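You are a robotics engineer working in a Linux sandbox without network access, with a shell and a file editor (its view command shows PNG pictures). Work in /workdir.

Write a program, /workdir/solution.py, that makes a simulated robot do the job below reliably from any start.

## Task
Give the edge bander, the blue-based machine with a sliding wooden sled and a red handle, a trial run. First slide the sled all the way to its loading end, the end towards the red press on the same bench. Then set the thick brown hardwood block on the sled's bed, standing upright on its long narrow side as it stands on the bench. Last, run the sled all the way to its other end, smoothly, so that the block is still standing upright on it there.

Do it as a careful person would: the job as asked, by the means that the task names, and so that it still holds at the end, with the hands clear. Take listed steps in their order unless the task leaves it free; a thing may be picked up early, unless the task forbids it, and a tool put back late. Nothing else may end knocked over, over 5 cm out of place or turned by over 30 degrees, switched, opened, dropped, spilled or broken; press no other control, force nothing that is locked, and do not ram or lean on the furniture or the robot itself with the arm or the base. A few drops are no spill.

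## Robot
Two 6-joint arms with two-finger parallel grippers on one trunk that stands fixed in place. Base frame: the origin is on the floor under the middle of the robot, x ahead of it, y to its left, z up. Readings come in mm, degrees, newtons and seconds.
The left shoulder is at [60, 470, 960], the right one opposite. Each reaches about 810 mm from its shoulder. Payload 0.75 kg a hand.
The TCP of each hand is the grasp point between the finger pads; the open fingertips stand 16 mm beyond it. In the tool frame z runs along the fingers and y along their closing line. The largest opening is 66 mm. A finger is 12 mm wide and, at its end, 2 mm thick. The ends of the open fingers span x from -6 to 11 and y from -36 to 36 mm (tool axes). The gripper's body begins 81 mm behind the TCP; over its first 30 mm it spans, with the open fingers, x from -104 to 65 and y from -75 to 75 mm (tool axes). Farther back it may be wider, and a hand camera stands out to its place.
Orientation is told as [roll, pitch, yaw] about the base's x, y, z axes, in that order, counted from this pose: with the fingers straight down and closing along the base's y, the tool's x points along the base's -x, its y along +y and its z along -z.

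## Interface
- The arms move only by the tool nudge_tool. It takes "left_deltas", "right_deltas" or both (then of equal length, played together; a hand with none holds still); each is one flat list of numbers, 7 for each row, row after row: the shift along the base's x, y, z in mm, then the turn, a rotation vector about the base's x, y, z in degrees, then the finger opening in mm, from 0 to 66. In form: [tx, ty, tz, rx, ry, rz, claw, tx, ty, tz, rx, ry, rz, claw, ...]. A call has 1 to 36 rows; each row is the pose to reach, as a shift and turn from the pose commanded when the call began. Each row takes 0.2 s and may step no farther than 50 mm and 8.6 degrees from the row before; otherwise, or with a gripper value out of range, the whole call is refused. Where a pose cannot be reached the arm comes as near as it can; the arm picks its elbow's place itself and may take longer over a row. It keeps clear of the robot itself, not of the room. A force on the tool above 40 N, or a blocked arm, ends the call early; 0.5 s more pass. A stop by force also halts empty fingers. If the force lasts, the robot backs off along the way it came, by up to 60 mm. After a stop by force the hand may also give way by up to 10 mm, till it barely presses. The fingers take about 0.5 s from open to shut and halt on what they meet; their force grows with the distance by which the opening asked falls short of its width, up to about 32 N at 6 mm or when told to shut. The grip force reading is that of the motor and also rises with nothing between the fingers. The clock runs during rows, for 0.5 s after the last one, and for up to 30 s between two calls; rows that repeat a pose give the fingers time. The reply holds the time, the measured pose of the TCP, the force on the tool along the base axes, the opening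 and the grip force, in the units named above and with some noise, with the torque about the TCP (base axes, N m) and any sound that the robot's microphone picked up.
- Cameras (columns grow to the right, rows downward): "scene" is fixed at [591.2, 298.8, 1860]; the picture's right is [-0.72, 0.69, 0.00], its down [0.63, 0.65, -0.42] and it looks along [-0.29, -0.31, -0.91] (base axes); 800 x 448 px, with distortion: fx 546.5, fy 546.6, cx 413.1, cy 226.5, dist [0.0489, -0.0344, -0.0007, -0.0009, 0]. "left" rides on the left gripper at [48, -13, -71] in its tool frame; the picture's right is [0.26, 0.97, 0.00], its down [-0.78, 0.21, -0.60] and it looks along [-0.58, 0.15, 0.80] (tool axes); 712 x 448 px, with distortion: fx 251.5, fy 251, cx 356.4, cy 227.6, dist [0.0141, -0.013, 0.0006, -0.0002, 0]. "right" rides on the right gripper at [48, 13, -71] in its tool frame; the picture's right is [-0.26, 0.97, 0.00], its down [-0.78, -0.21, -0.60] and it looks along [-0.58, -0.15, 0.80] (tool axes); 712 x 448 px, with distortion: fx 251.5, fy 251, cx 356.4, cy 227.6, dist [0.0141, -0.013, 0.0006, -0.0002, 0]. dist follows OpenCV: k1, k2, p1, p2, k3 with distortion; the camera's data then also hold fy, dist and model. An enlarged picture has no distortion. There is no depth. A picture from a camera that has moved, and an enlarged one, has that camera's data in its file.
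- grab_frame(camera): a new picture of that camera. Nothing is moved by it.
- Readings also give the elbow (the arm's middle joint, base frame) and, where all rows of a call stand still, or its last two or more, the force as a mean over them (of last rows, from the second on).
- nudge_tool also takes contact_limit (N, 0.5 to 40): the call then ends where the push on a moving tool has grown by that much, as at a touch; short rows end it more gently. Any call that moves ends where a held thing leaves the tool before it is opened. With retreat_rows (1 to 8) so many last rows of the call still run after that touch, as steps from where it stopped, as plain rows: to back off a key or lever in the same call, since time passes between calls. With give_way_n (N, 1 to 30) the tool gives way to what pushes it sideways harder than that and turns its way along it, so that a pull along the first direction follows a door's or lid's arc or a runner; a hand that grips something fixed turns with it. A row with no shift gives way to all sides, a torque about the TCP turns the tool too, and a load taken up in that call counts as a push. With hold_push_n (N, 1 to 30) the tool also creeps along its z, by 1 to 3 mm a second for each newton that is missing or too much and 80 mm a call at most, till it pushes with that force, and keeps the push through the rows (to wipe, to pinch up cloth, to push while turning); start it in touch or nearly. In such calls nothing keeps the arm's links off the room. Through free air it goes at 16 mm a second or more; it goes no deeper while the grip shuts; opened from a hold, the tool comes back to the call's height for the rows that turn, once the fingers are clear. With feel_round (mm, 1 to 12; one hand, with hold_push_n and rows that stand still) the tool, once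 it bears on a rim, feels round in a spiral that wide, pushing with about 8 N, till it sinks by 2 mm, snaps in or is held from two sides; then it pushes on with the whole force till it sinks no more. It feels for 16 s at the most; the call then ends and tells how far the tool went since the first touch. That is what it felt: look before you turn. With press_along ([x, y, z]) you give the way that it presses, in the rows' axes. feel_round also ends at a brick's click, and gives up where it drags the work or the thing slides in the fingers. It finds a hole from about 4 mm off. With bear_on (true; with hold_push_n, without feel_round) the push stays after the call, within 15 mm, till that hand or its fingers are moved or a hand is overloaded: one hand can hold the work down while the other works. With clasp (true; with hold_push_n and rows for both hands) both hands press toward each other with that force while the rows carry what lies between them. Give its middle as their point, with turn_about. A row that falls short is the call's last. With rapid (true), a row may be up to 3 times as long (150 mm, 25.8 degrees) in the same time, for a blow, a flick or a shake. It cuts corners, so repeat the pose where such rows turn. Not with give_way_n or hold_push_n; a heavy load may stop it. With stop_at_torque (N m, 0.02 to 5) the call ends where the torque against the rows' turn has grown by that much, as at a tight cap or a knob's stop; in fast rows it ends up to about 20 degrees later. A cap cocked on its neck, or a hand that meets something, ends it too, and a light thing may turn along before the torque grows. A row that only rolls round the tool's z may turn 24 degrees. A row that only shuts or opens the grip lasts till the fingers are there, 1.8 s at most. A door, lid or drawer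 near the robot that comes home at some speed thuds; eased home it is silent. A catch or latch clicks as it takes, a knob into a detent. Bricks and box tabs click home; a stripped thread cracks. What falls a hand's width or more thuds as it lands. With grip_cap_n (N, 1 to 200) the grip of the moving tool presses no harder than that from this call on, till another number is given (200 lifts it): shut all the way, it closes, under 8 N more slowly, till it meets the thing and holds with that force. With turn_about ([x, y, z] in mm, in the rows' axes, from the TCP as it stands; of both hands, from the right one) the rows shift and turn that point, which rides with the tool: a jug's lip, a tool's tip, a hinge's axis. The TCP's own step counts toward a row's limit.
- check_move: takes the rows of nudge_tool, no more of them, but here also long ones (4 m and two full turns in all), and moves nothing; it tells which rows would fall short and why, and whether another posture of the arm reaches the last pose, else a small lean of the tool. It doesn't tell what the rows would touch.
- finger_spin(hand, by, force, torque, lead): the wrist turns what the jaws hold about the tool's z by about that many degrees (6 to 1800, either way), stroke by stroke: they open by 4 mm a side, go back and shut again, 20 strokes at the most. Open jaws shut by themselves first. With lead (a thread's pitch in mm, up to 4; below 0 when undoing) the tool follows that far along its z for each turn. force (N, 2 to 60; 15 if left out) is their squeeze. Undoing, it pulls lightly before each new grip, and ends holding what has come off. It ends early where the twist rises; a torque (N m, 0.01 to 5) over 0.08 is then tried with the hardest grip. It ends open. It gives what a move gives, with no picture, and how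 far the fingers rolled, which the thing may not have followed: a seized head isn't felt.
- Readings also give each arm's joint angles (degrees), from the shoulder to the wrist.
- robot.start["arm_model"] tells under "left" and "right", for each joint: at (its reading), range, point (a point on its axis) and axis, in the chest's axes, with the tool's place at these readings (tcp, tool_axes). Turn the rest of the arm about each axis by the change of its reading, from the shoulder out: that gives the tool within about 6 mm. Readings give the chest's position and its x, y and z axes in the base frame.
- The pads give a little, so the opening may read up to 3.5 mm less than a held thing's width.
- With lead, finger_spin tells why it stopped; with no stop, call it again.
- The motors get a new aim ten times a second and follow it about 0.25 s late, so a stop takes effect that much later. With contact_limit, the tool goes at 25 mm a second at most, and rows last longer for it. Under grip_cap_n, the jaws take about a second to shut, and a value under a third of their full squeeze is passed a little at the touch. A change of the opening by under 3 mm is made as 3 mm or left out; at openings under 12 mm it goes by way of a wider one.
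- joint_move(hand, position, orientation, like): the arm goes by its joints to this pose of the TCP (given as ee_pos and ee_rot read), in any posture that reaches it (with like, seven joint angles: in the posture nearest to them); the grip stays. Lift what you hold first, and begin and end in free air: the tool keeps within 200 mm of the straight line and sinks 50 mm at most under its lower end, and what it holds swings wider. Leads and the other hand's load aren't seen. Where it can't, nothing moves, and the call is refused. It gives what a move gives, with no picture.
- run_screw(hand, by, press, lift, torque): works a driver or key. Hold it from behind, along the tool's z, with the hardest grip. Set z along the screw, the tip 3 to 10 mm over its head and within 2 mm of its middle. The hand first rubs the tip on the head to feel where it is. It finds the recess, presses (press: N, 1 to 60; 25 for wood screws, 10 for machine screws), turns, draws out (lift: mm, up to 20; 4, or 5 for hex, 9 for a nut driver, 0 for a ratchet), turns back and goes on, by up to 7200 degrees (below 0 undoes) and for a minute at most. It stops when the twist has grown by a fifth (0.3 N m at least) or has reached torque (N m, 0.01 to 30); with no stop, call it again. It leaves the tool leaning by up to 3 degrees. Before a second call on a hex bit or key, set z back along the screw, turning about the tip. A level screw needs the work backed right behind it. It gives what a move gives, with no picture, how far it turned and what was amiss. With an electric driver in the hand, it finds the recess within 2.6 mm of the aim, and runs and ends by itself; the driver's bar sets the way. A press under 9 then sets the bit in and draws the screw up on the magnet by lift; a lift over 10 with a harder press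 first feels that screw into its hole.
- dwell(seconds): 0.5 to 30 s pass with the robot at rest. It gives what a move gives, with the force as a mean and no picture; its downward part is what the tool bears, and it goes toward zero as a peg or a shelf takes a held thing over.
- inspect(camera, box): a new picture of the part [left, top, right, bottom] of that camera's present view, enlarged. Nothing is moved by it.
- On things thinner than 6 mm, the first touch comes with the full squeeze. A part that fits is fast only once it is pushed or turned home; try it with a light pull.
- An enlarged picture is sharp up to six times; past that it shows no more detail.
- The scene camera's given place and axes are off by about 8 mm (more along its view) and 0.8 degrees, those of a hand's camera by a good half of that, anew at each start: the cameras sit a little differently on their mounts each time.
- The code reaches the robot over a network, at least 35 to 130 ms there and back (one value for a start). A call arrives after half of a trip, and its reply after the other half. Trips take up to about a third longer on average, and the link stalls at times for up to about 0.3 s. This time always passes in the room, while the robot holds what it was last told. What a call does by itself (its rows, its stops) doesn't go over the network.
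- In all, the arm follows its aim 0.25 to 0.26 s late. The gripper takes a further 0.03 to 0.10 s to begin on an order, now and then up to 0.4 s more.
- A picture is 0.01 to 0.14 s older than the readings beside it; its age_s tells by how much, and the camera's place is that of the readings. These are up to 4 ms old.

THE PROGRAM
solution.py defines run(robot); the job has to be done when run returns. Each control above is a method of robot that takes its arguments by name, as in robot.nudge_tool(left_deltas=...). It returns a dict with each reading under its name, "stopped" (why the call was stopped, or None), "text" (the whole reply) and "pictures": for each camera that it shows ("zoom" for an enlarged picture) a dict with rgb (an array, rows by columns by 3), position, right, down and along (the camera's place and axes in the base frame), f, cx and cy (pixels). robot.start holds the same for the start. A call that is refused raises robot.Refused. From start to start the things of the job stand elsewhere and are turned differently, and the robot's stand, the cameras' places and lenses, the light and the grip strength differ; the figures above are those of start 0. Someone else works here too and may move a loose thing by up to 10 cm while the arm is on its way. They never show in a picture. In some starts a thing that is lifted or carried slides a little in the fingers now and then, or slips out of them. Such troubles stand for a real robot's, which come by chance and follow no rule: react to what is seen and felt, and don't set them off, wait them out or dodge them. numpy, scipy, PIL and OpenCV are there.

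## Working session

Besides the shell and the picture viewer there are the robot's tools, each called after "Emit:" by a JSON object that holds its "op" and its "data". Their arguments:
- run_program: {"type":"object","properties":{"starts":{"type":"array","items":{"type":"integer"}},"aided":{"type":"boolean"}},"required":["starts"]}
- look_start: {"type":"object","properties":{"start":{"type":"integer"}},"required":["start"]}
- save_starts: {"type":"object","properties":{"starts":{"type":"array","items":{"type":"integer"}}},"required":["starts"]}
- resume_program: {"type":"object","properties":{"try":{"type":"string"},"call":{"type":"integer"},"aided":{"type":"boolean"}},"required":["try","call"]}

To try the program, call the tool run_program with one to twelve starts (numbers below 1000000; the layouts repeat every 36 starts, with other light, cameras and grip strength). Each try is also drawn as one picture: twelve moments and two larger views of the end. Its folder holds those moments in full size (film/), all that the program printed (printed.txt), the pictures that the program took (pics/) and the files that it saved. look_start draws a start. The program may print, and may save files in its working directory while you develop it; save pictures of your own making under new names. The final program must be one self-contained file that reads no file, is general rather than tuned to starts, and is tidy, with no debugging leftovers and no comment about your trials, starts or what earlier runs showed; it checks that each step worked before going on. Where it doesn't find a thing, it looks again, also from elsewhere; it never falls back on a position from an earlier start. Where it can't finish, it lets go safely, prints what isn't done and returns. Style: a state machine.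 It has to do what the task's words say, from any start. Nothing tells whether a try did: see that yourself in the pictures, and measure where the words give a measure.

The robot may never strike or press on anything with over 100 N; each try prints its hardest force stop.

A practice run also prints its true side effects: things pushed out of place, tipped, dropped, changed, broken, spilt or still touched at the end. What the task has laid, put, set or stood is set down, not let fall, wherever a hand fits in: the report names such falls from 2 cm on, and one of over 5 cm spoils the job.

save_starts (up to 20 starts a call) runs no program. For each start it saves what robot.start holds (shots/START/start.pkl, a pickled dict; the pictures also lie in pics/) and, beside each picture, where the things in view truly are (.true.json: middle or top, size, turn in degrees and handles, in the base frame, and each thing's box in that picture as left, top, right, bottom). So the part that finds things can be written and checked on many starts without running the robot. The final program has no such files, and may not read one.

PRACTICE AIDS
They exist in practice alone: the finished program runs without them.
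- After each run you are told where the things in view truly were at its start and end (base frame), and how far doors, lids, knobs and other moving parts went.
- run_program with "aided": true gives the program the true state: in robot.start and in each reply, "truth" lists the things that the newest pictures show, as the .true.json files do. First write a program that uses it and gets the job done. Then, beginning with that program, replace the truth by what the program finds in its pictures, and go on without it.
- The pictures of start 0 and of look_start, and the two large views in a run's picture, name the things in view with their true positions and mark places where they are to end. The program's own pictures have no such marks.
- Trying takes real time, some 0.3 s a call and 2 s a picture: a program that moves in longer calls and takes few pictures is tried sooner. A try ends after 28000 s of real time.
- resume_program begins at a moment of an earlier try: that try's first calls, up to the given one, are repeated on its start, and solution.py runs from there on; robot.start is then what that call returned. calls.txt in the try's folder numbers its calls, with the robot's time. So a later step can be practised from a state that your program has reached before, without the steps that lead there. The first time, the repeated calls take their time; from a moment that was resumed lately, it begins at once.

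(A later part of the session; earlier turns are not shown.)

```bash
cd /workdir; ls -la . src dev runs; cat src/p1_head.py
```

```text
.:
total 40
drwxr-xr-x  8 agent agent 4096 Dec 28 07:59 .
drwxr-xr-x 22 root  root  4096 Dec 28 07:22 ..
drwxr-xr-x  2 agent agent 4096 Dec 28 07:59 dev
drwxr-xr-x  2 agent agent 4096 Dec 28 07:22 pics
drwxr-xr-x  6 agent agent 4096 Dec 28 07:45 runs
drwxr-xr-x 38 agent agent 4096 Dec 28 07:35 shots
-rw-r--r--  1 agent agent 7520 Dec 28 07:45 solution.py
drwxr-xr-x  2 agent agent 4096 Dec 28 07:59 src
drwxr-xr-x  3 agent agent 4096 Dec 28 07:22 start0

dev:
total 13364
drwxr-xr-x 2 agent agent    4096 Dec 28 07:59 .
drwxr-xr-x 8 agent agent    4096 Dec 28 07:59 ..
-rw-r--r-- 1 agent agent    2513 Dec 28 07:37 base.py
-rw-r--r-- 1 agent agent    2076 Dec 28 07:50 cal1.py
-rw-r--r-- 1 agent agent    2485 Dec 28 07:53 cal2.py
-rw-r--r-- 1 agent agent    1896 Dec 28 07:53 cal3.py
-rw-r--r-- 1 agent agent     672 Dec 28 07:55 cal4.py
-rw-r--r-- 1 agent agent    1706 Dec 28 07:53 dv.py
-rw-r--r-- 1 agent agent    1177 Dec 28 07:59 dv2.py
-rw-r--r-- 1 agent agent    1487 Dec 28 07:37 e1.py
-rw-r--r-- 1 agent agent    1632 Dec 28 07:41 e2.py
-rw-r--r-- 1 agent agent    3852 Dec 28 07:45 e3.py
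-rw-r--r-- 1 agent agent    1083 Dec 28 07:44 feat.py
-rw-r--r-- 1 agent agent    1155 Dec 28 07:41 kin.py
-rw-r--r-- 1 agent agent 3136600 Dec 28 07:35 m0.png
-rw-r--r-- 1 agent agent 2928066 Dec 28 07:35 m1.png
-rw-r--r-- 1 agent agent 2960010 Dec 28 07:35 m2.png
-rw-r--r-- 1 agent agent 3029483 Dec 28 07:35 m3.png
-rw-r--r-- 1 agent agent    2447 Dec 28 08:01 o1.txt
-rw-r--r-- 1 agent agent    2336 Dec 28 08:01 o2.txt
-rw-r--r-- 1 agent agent 1448434 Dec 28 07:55 t.png
-rw-r--r-- 1 agent agent   82598 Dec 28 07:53 t0.png
-rw-r--r-- 1 agent agent    1075 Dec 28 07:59 t_scene.py
-rw-r--r-- 1 agent agent     889 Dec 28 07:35 table.py
-rw-r--r-- 1 agent agent     608 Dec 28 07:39 tile.py
-rw-r--r-- 1 agent agent   11428 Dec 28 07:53 vis.py

runs:
total 24
drwxr-xr-x 6 agent agent 4096 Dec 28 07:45 .
drwxr-xr-x 8 agent agent 4096 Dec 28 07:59 ..
drwxr-xr-x 3 agent agent 4096 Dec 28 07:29 002_start1
drwxr-xr-x 4 agent agent 4096 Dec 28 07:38 004_start12
drwxr-xr-x 4 agent agent 4096 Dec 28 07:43 005_start12
drwxr-xr-x 4 agent agent 4096 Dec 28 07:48 006_start26

src:
total 36
drwxr-xr-x 2 agent agent  4096 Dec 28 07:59 .
drwxr-xr-x 8 agent agent  4096 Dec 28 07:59 ..
-rw-r--r-- 1 agent agent  4391 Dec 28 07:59 p1_head.py
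-rw-r--r-- 1 agent agent 18591 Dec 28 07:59 p2_vision.py
"""Trial run of the edge bander: sled to the loading end, block onto its bed, sled to the far end.

The right hand works the sled and watches the loading; the left hand carries the block.
Things are located by fitting their outlines to the pictures. Units: mm, degrees, newtons.
"""
from collections import Counter, namedtuple

import cv2
import numpy as np
from scipy.spatial.transform import Rotation

ACROSS, ALONG, UP = np.eye(3)

# The sled's frame: origin in the middle of the handle's bar, x into the machine, y towards the
# sled's end stop, z up. The machine's frame is that of the sled at its loading end.
# Boxes are given by their lowest and highest corners.
TRAVEL = 280.0
BED_Z, BENCH_Z = -6.0, -66.0
HANDLE_RADIUS, HANDLE_LEG, HANDLE_BEND = 6.8, 60.0, 13.0
SLED_BOXES = np.array([[[43, -129.5, -14], [208, 129.5, BED_Z]],
                       [[43, -129.5, BED_Z], [61, 121.5, 12]],
                       [[43, 121.5, BED_Z], [168, 129.5, 8]]])
HANDLE_BOX = np.array([[-7, -67, -7], [43, 67, 7]])
FOOT_BOXES = np.array([[[8, -465, BENCH_Z], [410, 175, -54]],
                       [[18, -440, -54], [238, 160, -16]]])
TOWER_BOXES = np.array([[[225, -450, BENCH_Z], [400, -25, 130]],
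                        [[176, -250, BED_Z], [240, -120, 62]],
                        [[222, -40, BENCH_Z], [420, 160, 25]]])
FREE_BED = np.array([[61, -129.5], [176, 121.5]])

# The press's frame: origin on the bench, at the near corner of its dark control box.
PRESS_CONTROL = np.array([[0, 0, 0], [120, 85, 150]])
PRESS_FOOT = np.array([[-20, 48, 0], [260, 500, 20]])
PRESS_BOXES = np.array([PRESS_CONTROL, PRESS_FOOT, [[-16, 45, 40], [0, 85, 90]],
                        [[15, 120, 0], [225, 460, 165]], [[60, 100, 0], [180, 500, 340]]])

BLOCK = np.array([160.0, 40.0, 85.0])
BLOCK_BOX = np.array([-BLOCK / 2, BLOCK / 2])
BLOCK_CORNERS = np.array([[x, y, z] for x in (-1, 1) for y in (-1, 1) for z in (-1, 1)]) * BLOCK / 2

OPEN = 66.0
FINGER_EDGE = np.array([[17.2, 50.9, -23.6], [9.5, 33.0, 16.0], [-0.8, 33.0, 16.0], [-14.8, 36.7, -23.5]])


# ---------------------------------------------------------------- geometry

def unit(vector):
    vector = np.asarray(vector, float)
    return vector / np.maximum(np.linalg.norm(vector, axis=-1, keepdims=True), 1e-9)


def turn(vector):
    return Rotation.from_rotvec(vector, degrees=True).as_matrix()


def turn_vector(matrix):
    return Rotation.from_matrix(matrix).as_rotvec(degrees=True)


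def azimuth(vector):
    return np.degrees(np.arctan2(vector[1], vector[0]))


def heading(degrees):
    return turn(UP * degrees)[:, 0]


class Pose:
    """A place p and axes R (as columns)."""

    def __init__(self, p, R=None):
        self.p = np.array(p, float)
        self.R = np.eye(3) if R is None else np.array(R, float)

    def __mul__(self, other):
        return Pose(self.out(other.p), self.R @ other.R)

    def out(self, local):
        return np.asarray(local, float) @ self.R.T + self.p

    def into(self, world):
        return (np.asarray(world, float) - self.p) @ self.R

    def inverse(self):
        return Pose(-self.p @ self.R, self.R.T)

    def shifted(self, by):
        return Pose(self.p + by, self.R)

    def toward(self, other, part):
        return Pose(self.p + part * (other.p - self.p), turn(part * turn_vector(other.R @ self.R.T)) @ self.R)

    def apart(self, other):
        """Distance and angle to another pose."""
        return np.linalg.norm(other.p - self.p), np.linalg.norm(turn_vector(other.R @ self.R.T))


def standing(point, yaw):
    return Pose(point, turn(UP * yaw))


def tilt_of(pose):
    return np.degrees(np.arccos(np.clip(pose.R[2, 2], -1, 1)))


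def ray_entry(eye, points, box):
    """Where the rays from the eye through the points enter the box: 1 is at the point, inf a miss."""
    direction = points - eye
    direction[np.abs(direction) < 1e-9] = 1e-9
    t = (np.asarray(box, float)[:, None] - eye) / direction
    near, far = t.min(0).max(1), t.max(0).min(1)
    return np.where((near < far) & (far > 0), near, np.inf)


def box_distance(points, box):
    """Signed distance of points from a box."""
    beyond = np.maximum(box[0] - points, points - box[1])
    return np.linalg.norm(np.maximum(beyond, 0), axis=-1) + np.minimum(beyond.max(-1), 0)


def grid(*axes):
    return np.stack(np.meshgrid(*axes, indexing="ij"), -1).reshape(-1, len(axes)).astype(float)
```

```bash
cd /workdir; cat src/p2_vision.py
```

```text
# ---------------------------------------------------------------- pictures

# Tints are made of log colour ratios, which shadows and exposure leave alone. Each is high on
# the thing that it is named after, and scaled so that its step at an outline is about 1.
RED, WOOD, BROWN, COLD, DARK = range(5)


class View:
    """A picture and its camera. A hand's camera has its place from the tool and the mount."""

    def __init__(self, picture):
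        axes = np.array([picture["right"], picture["down"], picture["along"]], float).T
        self.eye = Pose(picture["position"], Rotation.from_matrix(axes).as_matrix())
        self.tool = None
        self.focal = np.array([picture["f"], picture.get("fy") or picture["f"]], float)
        self.centre = np.array([picture["cx"], picture["cy"]], float)
        self.dist = np.zeros(5) if picture.get("dist") is None else np.array(picture["dist"], float)
        self.rgb = np.asarray(picture["rgb"])[..., :3]
        self.size = np.array(self.rgb.shape[1::-1])
        self.hidden = np.zeros(self.rgb.shape[:2], np.uint8)
        log = np.log(cv2.GaussianBlur(self.rgb.astype(np.float32), (0, 0), 0.7) + 6)
        over_green, over_blue = log[..., 0] - log[..., 1], log[..., 0] - log[..., 2]
        self.redness = cv2.GaussianBlur(over_green - 0.5 * over_blue, (0, 0), 1.0)
        brown = (over_green + 0.6 * over_blue) / 0.28 - 16 * np.clip(self.redness - 0.18, 0, 0.3)
        self.tints = np.stack([over_green / 0.45, over_blue / 0.35, brown, -over_blue / 0.35, -log[..., 1] / 0.8])
        self.blurred = {}

    def ride(self, tool, mount, opening):
        """Place the camera on the tool and mask out the fingers."""
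        self.tool, self.eye = tool, tool * mount
        for side in (1, -1):
            edge = (FINGER_EDGE - ALONG * (OPEN - opening) / 2) * [1, side, 1]
            a, b, c, d = self.pixels(mount.into(edge))
            wedge = [b + 900 * unit(a - b), b, c, c + 900 * unit(d - c)]
            cv2.fillPoly(self.hidden, [np.int32(wedge)], 1)
        self.hidden = cv2.dilate(self.hidden, np.ones((9, 9), np.uint8))

    def pixels(self, local):
        """Pixels of points in the camera's axes."""
        depth = np.maximum(local[..., 2], 1e-3)
        x, y = np.clip(local[..., 0] / depth, -1.9, 1.9), np.clip(local[..., 1] / depth, -1.9, 1.9)
        k1, k2, p1, p2, k3 = self.dist
        r2 = np.minimum(x * x + y * y, 2.8)
        gain = 1 + r2 * (k1 + r2 * (k2 + r2 * k3))
        u = x * gain + 2 * p1 * x * y + p2 * (r2 + 2 * x * x)
        v = y * gain + p1 * (r2 + 2 * y * y) + 2 * p2 * x * y
        return np.stack([u, v], -1) * self.focal + self.centre

    def project(self, world):
        return self.pixels(self.eye.into(world))

    def on_plane(self, pixels, height):
        """The points at this height that the pixels show."""
        flat = (pixels - self.centre) / self.focal
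        for _ in range(5):
            flat = flat + (pixels - self.pixels(np.c_[flat, np.ones(len(flat))])) / self.focal
        rays = np.c_[flat, np.ones(len(flat))] @ self.eye.R.T
        return self.eye.p + rays * ((height - self.eye.p[2]) / np.minimum(rays[:, 2], -1e-3))[:, None]

    def nearest(self, image, pixels):
        at = np.clip(np.rint(pixels).astype(int), 0, self.size - 1)
        return image[..., at[..., 1], at[..., 0]]

    def shows(self, pixels):
        inside = np.all((pixels >= 2) & (pixels < self.size - 3), axis=-1)
        return inside & (self.nearest(self.hidden, pixels) == 0)

    def tint(self, blur, kinds, pixels):
        if blur not in self.blurred:
            self.blurred[blur] = np.stack([cv2.GaussianBlur(tint, (0, 0), blur) for tint in self.tints])
        at = np.clip(np.rint(pixels).astype(int), 0, self.size - 1)
        return self.blurred[blur][kinds, at[..., 1], at[..., 0]]

    def contrast(self, blur, kinds, pixels, normals):
        """How well outlines at these pixels (last axis but one) part a tint from its surroundings."""
        reach = normals * blur * 1.2
        step = self.tint(blur, kinds, pixels - reach) - self.tint(blur, kinds, pixels + reach)
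        return (np.clip(step, -0.3, 0.8) * self.shows(pixels)).mean(-1)

    def edges_near(self, kinds, pixels, normals, reach):
        """Offset along each normal, and strength, of the sharpest fall of the tint."""
        steps = np.arange(-reach - 2, reach + 2.01, 0.5)
        beside = normals[:, ::-1] * [1, -1]
        spots = (pixels[:, None, None] + normals[:, None, None] * steps[:, None, None]
                 + beside[:, None, None] * np.arange(-2.0, 3.0)[:, None]).astype(np.float32)
        profile = np.zeros(spots.shape[:2])
        for kind in np.unique(kinds):
            some = spots[kinds == kind]
            values = cv2.remap(self.tints[kind], some.reshape(len(some), -1, 2), None, cv2.INTER_LINEAR,
                               borderMode=cv2.BORDER_REPLICATE)
            profile[kinds == kind] = values.reshape(some.shape[:-1]).mean(-1)
        fall, slope = profile[:, :-8] - profile[:, 8:], profile[:, 2:-6] - profile[:, 6:-2]
        rows, peak = np.arange(len(pixels)), np.argmax(slope, 1)
        k = np.clip(peak, 1, slope.shape[1] - 2)
        before, top, after = slope[rows, k - 1], slope[rows, k], slope[rows, k + 1]
        fine = np.clip(0.5 * (before - after) / np.minimum(before - 2 * top + after, -1e-6), -1, 1)
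        return steps[k + 4] + 0.5 * fine, np.where(k == peak, fall[rows, k], 0)


# ---------------------------------------------------------------- outlines
# An outline, for an eye in the thing's frame, is rows of (point, direction, outward) and their tints.

def boxes_rim(eye, boxes, spacing):
    rows = []
    for box in np.asarray(boxes, float):
        for k, i, j in ((0, 1, 2), (1, 2, 0), (2, 0, 1)):
            count = max(2, int((box[1, k] - box[0, k]) / spacing))
            for si, sj in ((0, 0), (0, 1), (1, 0), (1, 1)):
                if ((eye[i] - box[si, i]) * (si - 0.5) > 0) != ((eye[j] - box[sj, j]) * (sj - 0.5) > 0):
                    edge = np.zeros((count, 3, 3))
                    edge[:, 0, k] = box[0, k] + (np.arange(count) + 0.5) / count * (box[1, k] - box[0, k])
                    edge[:, 0, i], edge[:, 0, j], edge[:, 1, k] = box[si, i], box[sj, j], 1
                    side = unit(np.cross(edge[:, 1], edge[:, 0] - eye))
                    edge[:, 2] = side * np.sign((side * (edge[:, 0] - box.mean(0))).sum(1))[:, None]
                    rows.append(edge)
    rows = np.concatenate(rows) if rows else np.zeros((0, 3, 3))
    return rows[np.all([np.isinf(ray_entry(eye, rows[:, 0] + rows[:, 2], box)) for box in boxes], 0)]


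def sled_outline(eye):
    bend, angles = HANDLE_BEND, np.radians([22, 45, 68])
    half = np.vstack([np.c_[np.zeros(8), np.linspace(3, HANDLE_LEG - bend, 8)],
                      np.c_[bend - bend * np.cos(angles), HANDLE_LEG - bend + bend * np.sin(angles)],
                      np.c_[np.linspace(bend, 34, 6), np.full(6, HANDLE_LEG)]])
    line = np.c_[np.vstack([half[::-1] * [1, -1], half]), np.zeros(2 * len(half))]
    direction = unit(np.gradient(line, axis=0))
    side = unit(np.cross(direction, line - eye))
    tube = np.concatenate([np.stack([line + s * HANDLE_RADIUS * side, direction, s * side], 1) for s in (1, -1)])
    tube = tube[np.all([ray_entry(eye, tube[:, 0], box) > 1 for box in SLED_BOXES], 0)]
    wood = boxes_rim(eye, SLED_BOXES, 7)
    return np.concatenate([tube, wood]), np.r_[np.full(len(tube), RED), np.full(len(wood), WOOD)]


def foot_outline(eye):
    """The two ends of the machine's foot, against the bench."""
    rows = boxes_rim(eye, FOOT_BOXES, 6)
    rows = rows[(rows[:, 1, 0] == 1) & (rows[:, 0, 0] < FOOT_BOXES[1, 1, 0])]
    return rows, np.full(len(rows), COLD)


def block_outline(eye):
    rows = boxes_rim(eye, [BLOCK_BOX], 4)
    return rows, np.full(len(rows), BROWN)


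def finger_outline(_eye):
    rows = []
    for corners in (FINGER_EDGE, FINGER_EDGE * [1, -1, 1]):
        for a, b, count in zip(corners, corners[1:], (12, 4, 12)):
            points = a + ((np.arange(count) + 0.5) / count)[:, None] * (b - a)
            rows.append(np.stack([points, np.tile(unit(b - a), (count, 1)), unit(points - corners.mean(0))], 1))
    rows = np.concatenate(rows)
    return rows, np.full(len(rows), DARK)


def outward(at, ahead, beside):
    """Picture normals of an outline, from the pixels of its points, directions and outward steps."""
    normals = unit(ahead - at)[:, ::-1] * [1, -1]
    return normals * np.sign(((beside - at) * normals).sum(1))[:, None]


# ---------------------------------------------------------------- fitting

# quality: the part of the visible outline that lies on an edge; share: the part that is visible.
Fit = namedtuple("Fit", "pose eye quality share")
NO_FIT = Fit(None, None, 0.0, 0.0)
SEARCH_ROUNDS = ((6, 3000, 60), (6, 1200, 40), (4, 1000, 40), (4, 600, 30), (2, 600, 30), (2, 400, 20))


class OutlineFit:
    """Shifts and turns a thing, and the camera, within their doubts till the outline meets the picture.

    A doubt is one number or three (base axes; the thing's shift is along its own axes).
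    A hand's camera turns about the TCP, as the hand's own error does.
    """

    def __init__(self, view, outline, pose, eye_shift=0, eye_turn=0, shift=0, spin=0):
        self.view, self.outline, self.pose = view, outline, pose
        self.doubt = np.concatenate([np.broadcast_to(d, 3) for d in (eye_shift, eye_turn, shift, spin)]).astype(float)
        self.free = np.flatnonzero(self.doubt)

    def frames(self, states):
        full = np.zeros((len(states), 12))
        full[:, self.free] = states * self.doubt[self.free]
        eye, swing = self.view.eye, turn(full[:, 3:6])
        pivot = (self.view.tool or eye).p
        return (pivot + full[:, :3] + swing @ (eye.p - pivot), swing @ eye.R,
                self.pose.out(full[:, 6:9]), turn(full[:, 9:]) @ self.pose.R)

    def project(self, states, points):
        eye_p, eye_R, p, R = self.frames(states)
        return self.view.pixels(points @ (R.transpose(0, 2, 1) @ eye_R) + (p - eye_p)[:, None] @ eye_R)

    def trace(self, state):
        """The visible outline at this state, and how its pixels move along their normals with the state."""
        eye_p, _, p, R = (part[0] for part in self.frames(state[None]))
        rows, kinds = self.outline((eye_p - p) @ R)
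        at, ahead, beside = (self.project(state[None], rows[:, 0] + step)[0] for step in (0, rows[:, 1], rows[:, 2]))
        seen = self.view.shows(at)
        points, normals = rows[seen, 0], outward(at, ahead, beside)[seen]
        moved = self.project(state + 0.01 * np.eye(len(state)), points)
        slopes = ((moved - at[seen]) * normals).sum(-1).T / 0.01
        return points, kinds[seen], at[seen], normals, slopes, seen.sum() / max(len(seen), 1)

    def solve(self, seed):
        random = np.random.default_rng(seed)
        one = np.eye(len(self.free))
        state, spread = np.zeros(len(one)), one
        for blur, count, keep in SEARCH_ROUNDS:
            points, kinds, _, normals, slopes, _ = self.trace(state)
            if len(points) < 12:
                return NO_FIT
            least = np.linalg.inv(one + slopes.T @ slopes / (len(points) * (0.3 * blur) ** 2))
            tries = random.multivariate_normal(state, spread + 0.5 * least, count, check_valid="ignore")
            tries[0] = state
            score = self.view.contrast(blur, kinds, self.project(tries, points), normals) - 0.002 * (tries ** 2).sum(1)
            best = tries[np.argsort(-score)[:keep]]
            state = best[:keep // 4].mean(0)
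            spread = (best - state).T @ (best - state) / keep
        for reach in (7, 5, 4, 3, 3):
            points, kinds, at, normals, slopes, share = self.trace(state)
            if len(points) < 12:
                return NO_FIT
            offsets, strength = self.view.edges_near(kinds, at, normals, reach)
            change = np.zeros(len(state))
            for _ in range(6):
                weight = np.clip(strength - 0.2, 0, 0.6) / (1 + ((offsets - slopes @ change) / (0.3 * reach)) ** 2) ** 2
                change = np.linalg.solve(slopes.T @ (slopes * weight[:, None]) + one, slopes.T @ (weight * offsets) - state)
            state = state + change
        on_edge = (strength > 0.3) & (np.abs(offsets - slopes @ change) < 1.5)
        eye_p, eye_R, p, R = (part[0] for part in self.frames(state[None]))
        return Fit(Pose(p, R), Pose(eye_p, eye_R), on_edge.mean(), share)


def merit(found):
    return found.quality * min(1.0, found.share / 0.6)


def fit(view, outline, pose, **doubts):
    problem, best = OutlineFit(view, outline, pose, **doubts), NO_FIT
    for seed in range(3):
        best = max(best, problem.solve(seed), key=merit)
        if merit(best) > 0.75:
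            break
    return best


def sweep(view, outline, pose, shifts, blur=3):
    """The best of many shifted copies of a pose, by a quick look: (contrast, pose)."""
    rows, kinds = outline(pose.into(view.eye.p))
    if not len(rows):
        return 0.0, pose
    normals = outward(*(view.project(pose.out(rows[:, 0] + step)) for step in (0, rows[:, 1], rows[:, 2])))
    score = view.contrast(blur, kinds, view.project(pose.out(rows[:, 0]) + shifts[:, None]), normals)
    return score.max(), pose.shifted(shifts[np.argmax(score)])


# ---------------------------------------------------------------- finding things

def find_sled(view, heights):
    """Tries each red patch that has the handle's length at one of the heights."""
    count, labels, stats, _ = cv2.connectedComponentsWithStats(np.uint8((view.redness > 0.3) & (view.hidden == 0)))
    guesses = []
    for label in range(1, count):
        if stats[label, cv2.CC_STAT_AREA] < 60:
            continue
        pixels = np.argwhere(labels == label)[:, ::-1].astype(float)
        for height in heights:
            points = view.on_plane(pixels[::1 + len(pixels) // 400], height)
            middle, sides, angle = cv2.minAreaRect(np.float32(points[:, :2]))
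            if not (60 < max(sides) < 165 and 8 < min(sides) < 75):
                continue
            for yaw in angle + 90 * (sides[0] > sides[1]) + np.array([0, 180]):
                pose = standing(np.r_[middle, height] - 18 * heading(yaw), yaw)
                shifts = grid(np.arange(-18, 19, 3), np.arange(-40, 41, 4), [0]) @ pose.R.T
                guesses.append(sweep(view, sled_outline, pose, shifts))
    guesses.sort(key=lambda guess: -guess[0])
    fits = [fit(view, sled_outline, pose, eye_turn=3.5 if view.tool else 0, shift=(8, 8, 15), spin=(0, 0, 3))
            for _, pose in guesses[:2]]
    return max(fits, key=merit, default=NO_FIT)


def find_machine(view, sled):
    """The sled's pose at its loading end, from the ends of the machine's foot."""
    shifts = np.arange(-20, TRAVEL + 21, 2)[:, None] * sled.R[:, 1]
    guess = sled.shifted(sled.R[:, 1] * TRAVEL / 2)
    for _ in range(2):
        guess = sweep(view, foot_outline, guess, shifts + sled.p - guess.p)[1]
    return fit(view, foot_outline, guess, shift=(0, 3, 0))


def red_on_bench(view, machine, side):
    """The 10 mm cells beyond one end of the machine (side 1: the end stop's) that look red."""
    end = FOOT_BOXES[0, (side + 1) // 2, 1]
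    cells = machine.out(grid(np.arange(-100, 400, 10), end + side * np.arange(60, 900, 10), [BENCH_Z + 20]))
    pixels = view.project(cells)
    return cells[view.shows(pixels) & (view.nearest(view.redness, pixels) > 0.2)]


def find_block(view, machine, near=None):
    """The standing block on the bench: anywhere round the machine, or within 150 mm of a point."""
    height, cell = machine.p[2] + BENCH_Z + BLOCK[2] / 2, 6
    across, along = np.arange(-200, 480, cell), np.arange(-800, 900, cell)
    local = grid(across, along, [height - machine.p[2]])
    cells = machine.out(local)
    pixels = view.project(cells)
    usable = view.shows(pixels) & (box_distance(local[:, :2], FOOT_BOXES[0, :, :2]) > 0)
    if near is not None:
        usable &= np.linalg.norm((cells - near)[:, :2], axis=1) < 150
    brown = np.where(view.shows(pixels), view.tint(2, BROWN, pixels), 0).reshape(len(across), -1)
    level = np.where(usable, cv2.GaussianBlur(np.float32(brown), (0, 0), 2).ravel(), -np.inf)
    shifts, guesses = grid(np.arange(-66, 67, 6), np.arange(-66, 67, 6), [0]), []
    for _ in range(7):
        if np.isinf(level.max()):
            break
        seed = cells[np.argmax(level)]
        level[np.linalg.norm(cells - seed, axis=1) < 75] = -np.inf
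        guesses.append(max((sweep(view, block_outline, standing(seed, yaw), shifts, 4 if view.tool else 2)
                            for yaw in range(0, 180, 9)), key=lambda guess: guess[0]))
    guesses.sort(key=lambda guess: -guess[0])
    fits = [fit(view, block_outline, pose, eye_turn=(3, 3, 0) if view.tool else 0, shift=(10, 10, 4), spin=(0, 0, 5))
            for _, pose in guesses[:3]]
    return max(fits, key=merit, default=NO_FIT)


def find_press(view, machine, near):
    """Slides a pattern of the press (grey box, red foot, bench round them) over the bench: (score, pose)."""
    pose = Pose(np.r_[near[:2], machine.p[2] + BENCH_Z], machine.R)
    score = 0.0
    for reach, step in ((240, 12), (36, 4)):
        eye = pose.into(view.eye.p)
        rim = boxes_rim(eye, [PRESS_CONTROL], 10)
        grey = np.vstack([rim[:, 0] - 7 * rim[:, 2], grid([30, 60, 90], [20, 60], [40, 110])])
        red = np.vstack([grid([-12, 0], np.arange(130, 330, 25), [20]), grid(np.arange(140, 250, 25), [60, 80], [20])])
        bench = np.vstack([grid(np.arange(-10, 131, 14), [-10, -25], [0]), grid([-10, -25], [0, 15, 30], [0]),
                           grid([-32, -48], np.arange(50, 330, 25), [0])])
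        red, bench = (part[ray_entry(eye, part, PRESS_CONTROL) > 1] for part in (red, bench))
        shifts = grid(np.arange(-reach, reach + 1, step), np.arange(-reach, reach + 1, step), [0])
        is_red = view.redness > 0.17
        is_wood = (view.tints[WOOD] > 0.95) & ~is_red
        is_grey = ~is_wood & ~is_red & (view.tints[DARK] > -np.log(110) / 0.8)
        votes = []
        for points, matches in ((grey, is_grey), (red, is_red), (bench, is_wood)):
            pixels = view.project(pose.out(points) + shifts[:, None])
            votes.append((view.shows(pixels) * (2.0 * view.nearest(matches, pixels) - 1)).sum(1) / max(len(points), 1))
        total = 0.4 * votes[0] + 0.2 * votes[1] + 0.4 * votes[2]
        score, pose = total.max(), pose.shifted(shifts[total >= total.max() - 0.01].mean(0))
    return score, pose
```

```bash
cd /workdir; for f in dev/dv2.py dev/t_scene.py dev/tile.py dev/kin.py dev/base.py dev/e3.py; do echo "### $f"; cat $f; done
```

```text
### dev/dv2.py
import sys,pickle,json,time,glob,os
sys.path.insert(0,'/workdir/dev')
exec(''.join(open(f).read() for f in sorted(glob.glob('/workdir/src/p*.py'))))
from tile import tile
from base import rpy2R
np.set_printoptions(precision=1,suppress=True,linewidth=200)
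def tr(s):
    th={}
    for c in ['scene','left','right']:
        for t in json.load(open(f'/workdir/shots/{s}/pics/000_{c}.true.json'))['things']: th.setdefault(t['name'],t)
    return th
def start(s): return pickle.load(open(f'/workdir/shots/{s}/start.pkl','rb'))
def hand0(r,h):
    v=View(r['pictures'][h]); T=Pose(r[h+'_ee_pos'],rpy2R(r[h+'_ee_rot']))
    m=T.inverse()*fit(v,finger_outline,T,eye_shift=5,eye_turn=.5).eye; v.ride(T,m,66); return v
def drawbox(im,v,eye,pose,box,col=(255,255,0),k=1):
    box=np.array(box,float)
    for ax in range(3):
        i,j=(ax+1)%3,(ax+2)%3
        for si in(0,1):
            for sj in(0,1):
                P=np.zeros((12,3));P[:,ax]=np.linspace(box[0,ax],box[1,ax],12);P[:,i]=box[si,i];P[:,j]=box[sj,j]
                L=eye.into(pose.out(P)); L=L[L[:,2]>10]
                if len(L)>1: cv2.polylines(im,[np.int32((v.pixels(L)*k+(k-1)/2)*16)],False,col,1,cv2.LINE_AA,4)
### dev/t_scene.py
from dv2 import *
for s in map(int,sys.argv[1:]):
    r=start(s); th=tr(s); v=View(r['pictures']['scene']); H=np.array(th['bander sled']['handles'][0]); B=th['hardwood block']
    t=time.time(); f=find_sled(v,np.arange(800,1050,60))
    if f.pose is None: print(s,'no sled'); continue
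    m=find_machine(v,f.pose); o=f"{s:2d} sled q{f.quality:.2f} {f.pose.p-H} y{azimuth(f.pose.R[:,0]):.1f} | mach q{m.quality:.2f} sh{m.share:.1f} s={f.pose.into(m.pose.p)[1]:.1f}"
    M=Pose(H+[0,120,0]); v.eye=fit(v,sled_outline,Pose(H),eye_shift=8,eye_turn=.8).eye
    for n,w in(('S',v),('L',hand0(r,'left'))):
        b=find_block(w,M)
        o+=f" | {n} q{b.quality:.2f} sh{b.share:.1f} d{np.linalg.norm((b.pose.p-B['centre'])[:2]):.0f} a{(azimuth(b.pose.R[:,0])-B['yaw']+90)%180-90:.0f}" if b.pose else ' | none'
        red=red_on_bench(w,M,1); o+=f" red {len(red)}/{len(red_on_bench(w,M,-1))}"
        if n=='S' and len(red)>20:
            sc,p=find_press(w,M,red[np.argmin(M.into(red)[:,:2].sum(1))]); o+=f" P{sc:.2f} {(p.p-H)[:2]-[92,570]}"
    print(o,f'{time.time()-t:.0f}s')
### dev/tile.py
import sys,cv2,numpy as np
def tile(files,out,cols=2,w=712,h=448,labels=None):
    ims=[]
    for i,f in enumerate(files):
        im=cv2.imread(f) if isinstance(f,str) else f
        im=cv2.resize(im,(w,h),interpolation=cv2.INTER_AREA)
        lab=labels[i] if labels else (f[-24:] if isinstance(f,str) else '')
        cv2.putText(im,lab,(4,16),0,0.55,(0,255,255),1); ims.append(im)
    while len(ims)%cols: ims.append(np.zeros_like(ims[0]))
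    cv2.imwrite(out,np.vstack([np.hstack(ims[i:i+cols]) for i in range(0,len(ims),cols)]))
if __name__=='__main__': tile(sys.argv[3:],sys.argv[1],int(sys.argv[2]))
### dev/kin.py
class Kin:
    def __init__(s,start,h):
        m=start['arm_model'][h]; c=np.array(start['chest position']); A=np.array(start['chest axes']).T
        s.idx=[i for i,a in enumerate(m['axis']) if np.linalg.norm(a)>.5]
        s.at=np.array(m['at'])[s.idx]; s.ax=np.array(m['axis'])[s.idx]@A.T; s.ax/=np.linalg.norm(s.ax,axis=1)[:,None]
        s.pt=np.array(m['point'])[s.idx]@A.T+c; s.rng=np.array(m['range'])[s.idx]
        s.tcp=A@m['tcp']+c; s.R=Rot.from_matrix(A@np.array(m['tool_axes']).T).as_matrix()
    def fk(s,q):
        R=np.eye(3);t=np.zeros(3);P=[];A=[]
        for a,p,d in zip(s.ax,s.pt,q-s.at):
            P.append(R@p+t);A.append(R@a);G=cv2.Rodrigues(a*np.radians(d))[0]
            t=t+R@(p-G@p);R=R@G
        return R@s.tcp+t,R@s.R,np.array(P),np.array(A)
    def ik(s,p,R,q):
        q=np.array(q,float)
        for i in range(40):
            pp,RR,P,A=s.fk(q); e=np.r_[p-pp,200*cv2.Rodrigues(R@RR.T)[0].ravel()]
            if np.linalg.norm(e)<.3: return q
            J=np.vstack([np.cross(A,pp-P).T,200*A.T])
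            d=np.degrees(J.T@np.linalg.solve(J@J.T+25*np.eye(6),e)); q=q+d*min(1,15/abs(d).max())
        return None
### dev/base.py
import numpy as np, cv2, pickle, time
from scipy.spatial.transform import Rotation as Rot
R0=np.diag([-1.,1,-1])
def rpy2R(r): return Rot.from_euler('xyz',r,degrees=True).as_matrix()@R0
def R2rpy(R): return Rot.from_matrix(R@R0.T).as_euler('xyz',degrees=True)
def rv(v): return Rot.from_rotvec(v,degrees=True).as_matrix()
def lv(R): return Rot.from_matrix(R).as_rotvec(degrees=True)
def project(c,P):
    P=np.atleast_2d(P)-c['position']; z=P@c['along']; x=P@c['right']/z; y=P@c['down']/z
    if c.get('dist') is not None:
        k1,k2,p1,p2,k3=c['dist']; r2=x*x+y*y; g=1+k1*r2+k2*r2*r2+k3*r2**3
        x,y=x*g+2*p1*x*y+p2*(r2+2*x*x), y*g+p1*(r2+2*y*y)+2*p2*x*y
    return np.c_[c['f']*x+c['cx'],c.get('fy',c['f'])*y+c['cy']]
class Bot:
    def __init__(s,robot):
        s.r=robot; s.last=robot.start; s.log=[]; s.n=0
        s.cmd={h:[np.array(s.last[h+'_ee_pos'],float),rpy2R(s.last[h+'_ee_rot'])] for h in('left','right')}
        s.claw={'left':66,'right':66}
    def pose(s,h): return np.array(s.last[h+'_ee_pos'],float),rpy2R(s.last[h+'_ee_rot'])
    def show(s,h,tag=''):
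        p,R=s.pose(h);L=s.last
        print(f"{tag} t={L['clock']:.1f} {h} p={p} err={np.round(p-s.cmd[h][0],1)} rerr={np.round(lv(R@s.cmd[h][1].T),1)} F={L[h+'_contact_force']} T={L[h+'_wrist_torque']} w={L[h+'_width']} g={L[h+'_gripper_force']} q={L[h+'_joint angles']} stop={L['stopped']}")
    def move(s,h,p=None,R=None,claw=None,step=30,rstep=7,hold=1,tag='',**kw):
        p0,Rc=s.cmd[h]
        p=p0 if p is None else np.array(p,float); R=Rc if R is None else R
        if claw is not None: s.claw[h]=claw
        d=p-p0; w=lv(R@Rc.T); n=int(max(1,np.ceil(np.linalg.norm(d)/step),np.ceil(np.linalg.norm(w)/rstep)))
        n=min(n,36-hold)
        rows=[]
        for i in list(range(1,n+1))+[n]*hold: rows+=list(d*i/n)+list(w*i/n)+[s.claw[h]]
        t=time.time()
        s.last=s.r.nudge_tool(**{h+'_deltas':[float(x) for x in rows]},**kw)
        s.cmd[h]=[p,R]; s.show(h,tag)
        return s.last
    def keep(s,name,rep):
        pickle.dump(rep,open(f'{name}.pkl','wb'))
        for c,p in rep['pictures'].items(): cv2.imwrite(f'{name}_{c}.png',p['rgb'][:,:,::-1])
    def grab(s,c,name):
        rep=s.r.grab_frame(camera=c); s.keep(name,rep); return rep
    def zoom(s,c,box,name):
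        rep=s.r.inspect(camera=c,box=[int(b) for b in box]); s.keep(name,rep); return rep
def truth(rep,name):
    T=rep['truth']
    if isinstance(T,dict): T=T.get('things',T)
    for t in T:
        if t['name']==name: return t
### dev/e3.py
UP=np.array([0,0,1.])
def lean(a,th):
    t=np.radians(th); z=-a*np.sin(t)-UP*np.cos(t); x=a*np.cos(t)-UP*np.sin(t)
    return np.c_[x,np.cross(z,x),z]
def run(robot):
    b=Bot(robot); K=Kin(robot.start,'left')
    sl=truth(robot.start,'bander sled'); H=np.array(sl['handles'][0])
    sc=robot.start['pictures']['scene']
    def zoom_at(P,name,w=130):
        u=project(sc,P)[0]; x0=np.clip(u[0]-w,0,800-2*w); y0=np.clip(u[1]-w*.56,0,448-2*w*.56)
        return b.zoom('scene',[x0,y0,x0+2*w,y0+w*1.12],name)
    def settle(h,p,tag=''):
        for i in range(3):
            e=p-b.pose(h)[0]
            if np.linalg.norm(e)<2.5: break
            b.move(h,b.cmd[h][0]+e,step=10,tag=tag+'s')
    b.move('left',[230,560,1150],rpy2R([0,0,0]))
    Rg=rv([0,-20,0])@rpy2R([0,0,90]); z=Rg[:,2]
    G=H+[0,-20,4]
    b.move('right',G-z*110,Rg);b.grab('right','h1')
    b.move('right',G-z*45,Rg,claw=42);b.grab('right','h2')
    e=G-z*45-b.pose('right')[0]
    b.move('right',G+e,Rg,step=10)
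    b.move('right',claw=0,hold=3)
    b.move('right',b.cmd['right'][0]+[0,131,0],step=8,tag='go')
    b.move('right',claw=42,hold=3)
    b.move('right',b.cmd['right'][0]-z*80,step=15)
    HL=H+[0,120,0]
    b.move('right',HL+[30,-190,150],rv([0,-10,0])@rpy2R([0,0,65]),claw=66)
    b.grab('right','w0')
    r=b.grab('scene','s1')
    B=truth(r,'hardwood block'); C=np.array(B['centre']); y=np.radians(B['yaw'])
    zoom_at(C,'zb',100)
    T=HL+[132-32,22,36.5]; o=15; d=18; S=np.array([60,470,960.]); Y=np.array([0,1.,0])
    for th in range(10,75,5):
        R=lean(Y,th); W=T+Y*o+UP*(42.5-d+30)-R[:,2]*200
        if np.linalg.norm(W-S)<597: break
    a=np.array([np.cos(y),np.sin(y),0]); a*=np.sign(a@(S-C))
    print('theta',th,'a',a)
    P=C+a*o+UP*(42.5-d); Rb=lean(a,th)
    b.move('left',C+a*40+UP*190,lean(a,0)); b.grab('left','b0')
    b.move('left',P+a*60+UP*120,Rb); b.grab('left','b1')
    b.move('left',P+a*60+UP*70,Rb); r=b.grab('left','b2')
    B2=truth(r,'hardwood block') or B; print(B2)
    if np.linalg.norm(np.array(B2['centre'])-C)>3:
        print('MOVED'); C=np.array(B2['centre']); y=np.radians(B2['yaw']); a=np.array([np.cos(y),np.sin(y),0]); a*=np.sign(a@(S-C)); P=C+a*o+UP*(42.5-d); Rb=lean(a,th)
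        b.move('left',P+a*60+UP*70,Rb); r=b.grab('left','b2')
    b.move('left',P+a*40+UP*45,Rb); b.grab('left','b3')
    e=b.cmd['left'][0]-b.pose('left')[0]
    b.move('left',P+e,Rb,step=10); settle('left',P); b.grab('left','b4')
    b.move('left',claw=0,hold=4); b.grab('left','b5')
    b.move('left',b.cmd['left'][0]+UP*110,step=15,tag='lift'); r=b.grab('left','b6'); print(truth(r,'hardwood block'))
    Q=T+Y*o+UP*(42.5-d); Rp=lean(Y,th)
    b.move('left',Q+Y*120+UP*55,Rp,step=20,rstep=5); r=b.grab('left','b7'); print(truth(r,'hardwood block'))
    b.move('left',Q+UP*45,Rp,step=15); settle('left',Q+UP*35); r=b.grab('right','w1'); print(truth(r,'hardwood block'))
    zoom_at(T,'zh',130)
    for i in range(10):
        r=b.move('left',b.cmd['left'][0]-UP*5,step=3,tag='down')
        if i>=5: r=b.grab('right',f'd{i}'); print(truth(r,'hardwood block'))
    b.move('left',claw=66,hold=3)
    b.move('left',b.cmd['left'][0]+Y*60+UP*70,step=12); b.grab('left','b8')
    b.move('left',[330,430,1120],rpy2R([0,0,0]))
    r=b.grab('right','w2'); print(truth(r,'hardwood block'))
    zoom_at(T,'zp',130)
    G=HL+[0,-20,4]
    b.move('right',G-z*110,Rg);b.grab('right','h3')
    b.move('right',G-z*45,Rg,claw=42);b.grab('right','h4')
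    e=G-z*45-b.pose('right')[0]
    b.move('right',G+e,Rg,step=10)
    b.move('right',claw=0,hold=3)
    b.move('right',b.cmd['right'][0]+[0,-293,0],step=9,tag='go')
    b.move('right',claw=42,hold=3)
    b.move('right',b.cmd['right'][0]-z*110,step=15);b.grab('right','h5')
    b.move('right',HL+[30,-190-280,150],rv([0,-10,0])@rpy2R([0,0,65]),claw=66);b.grab('right','w3')
    zoom_at(T-Y*280,'ze',130)
```

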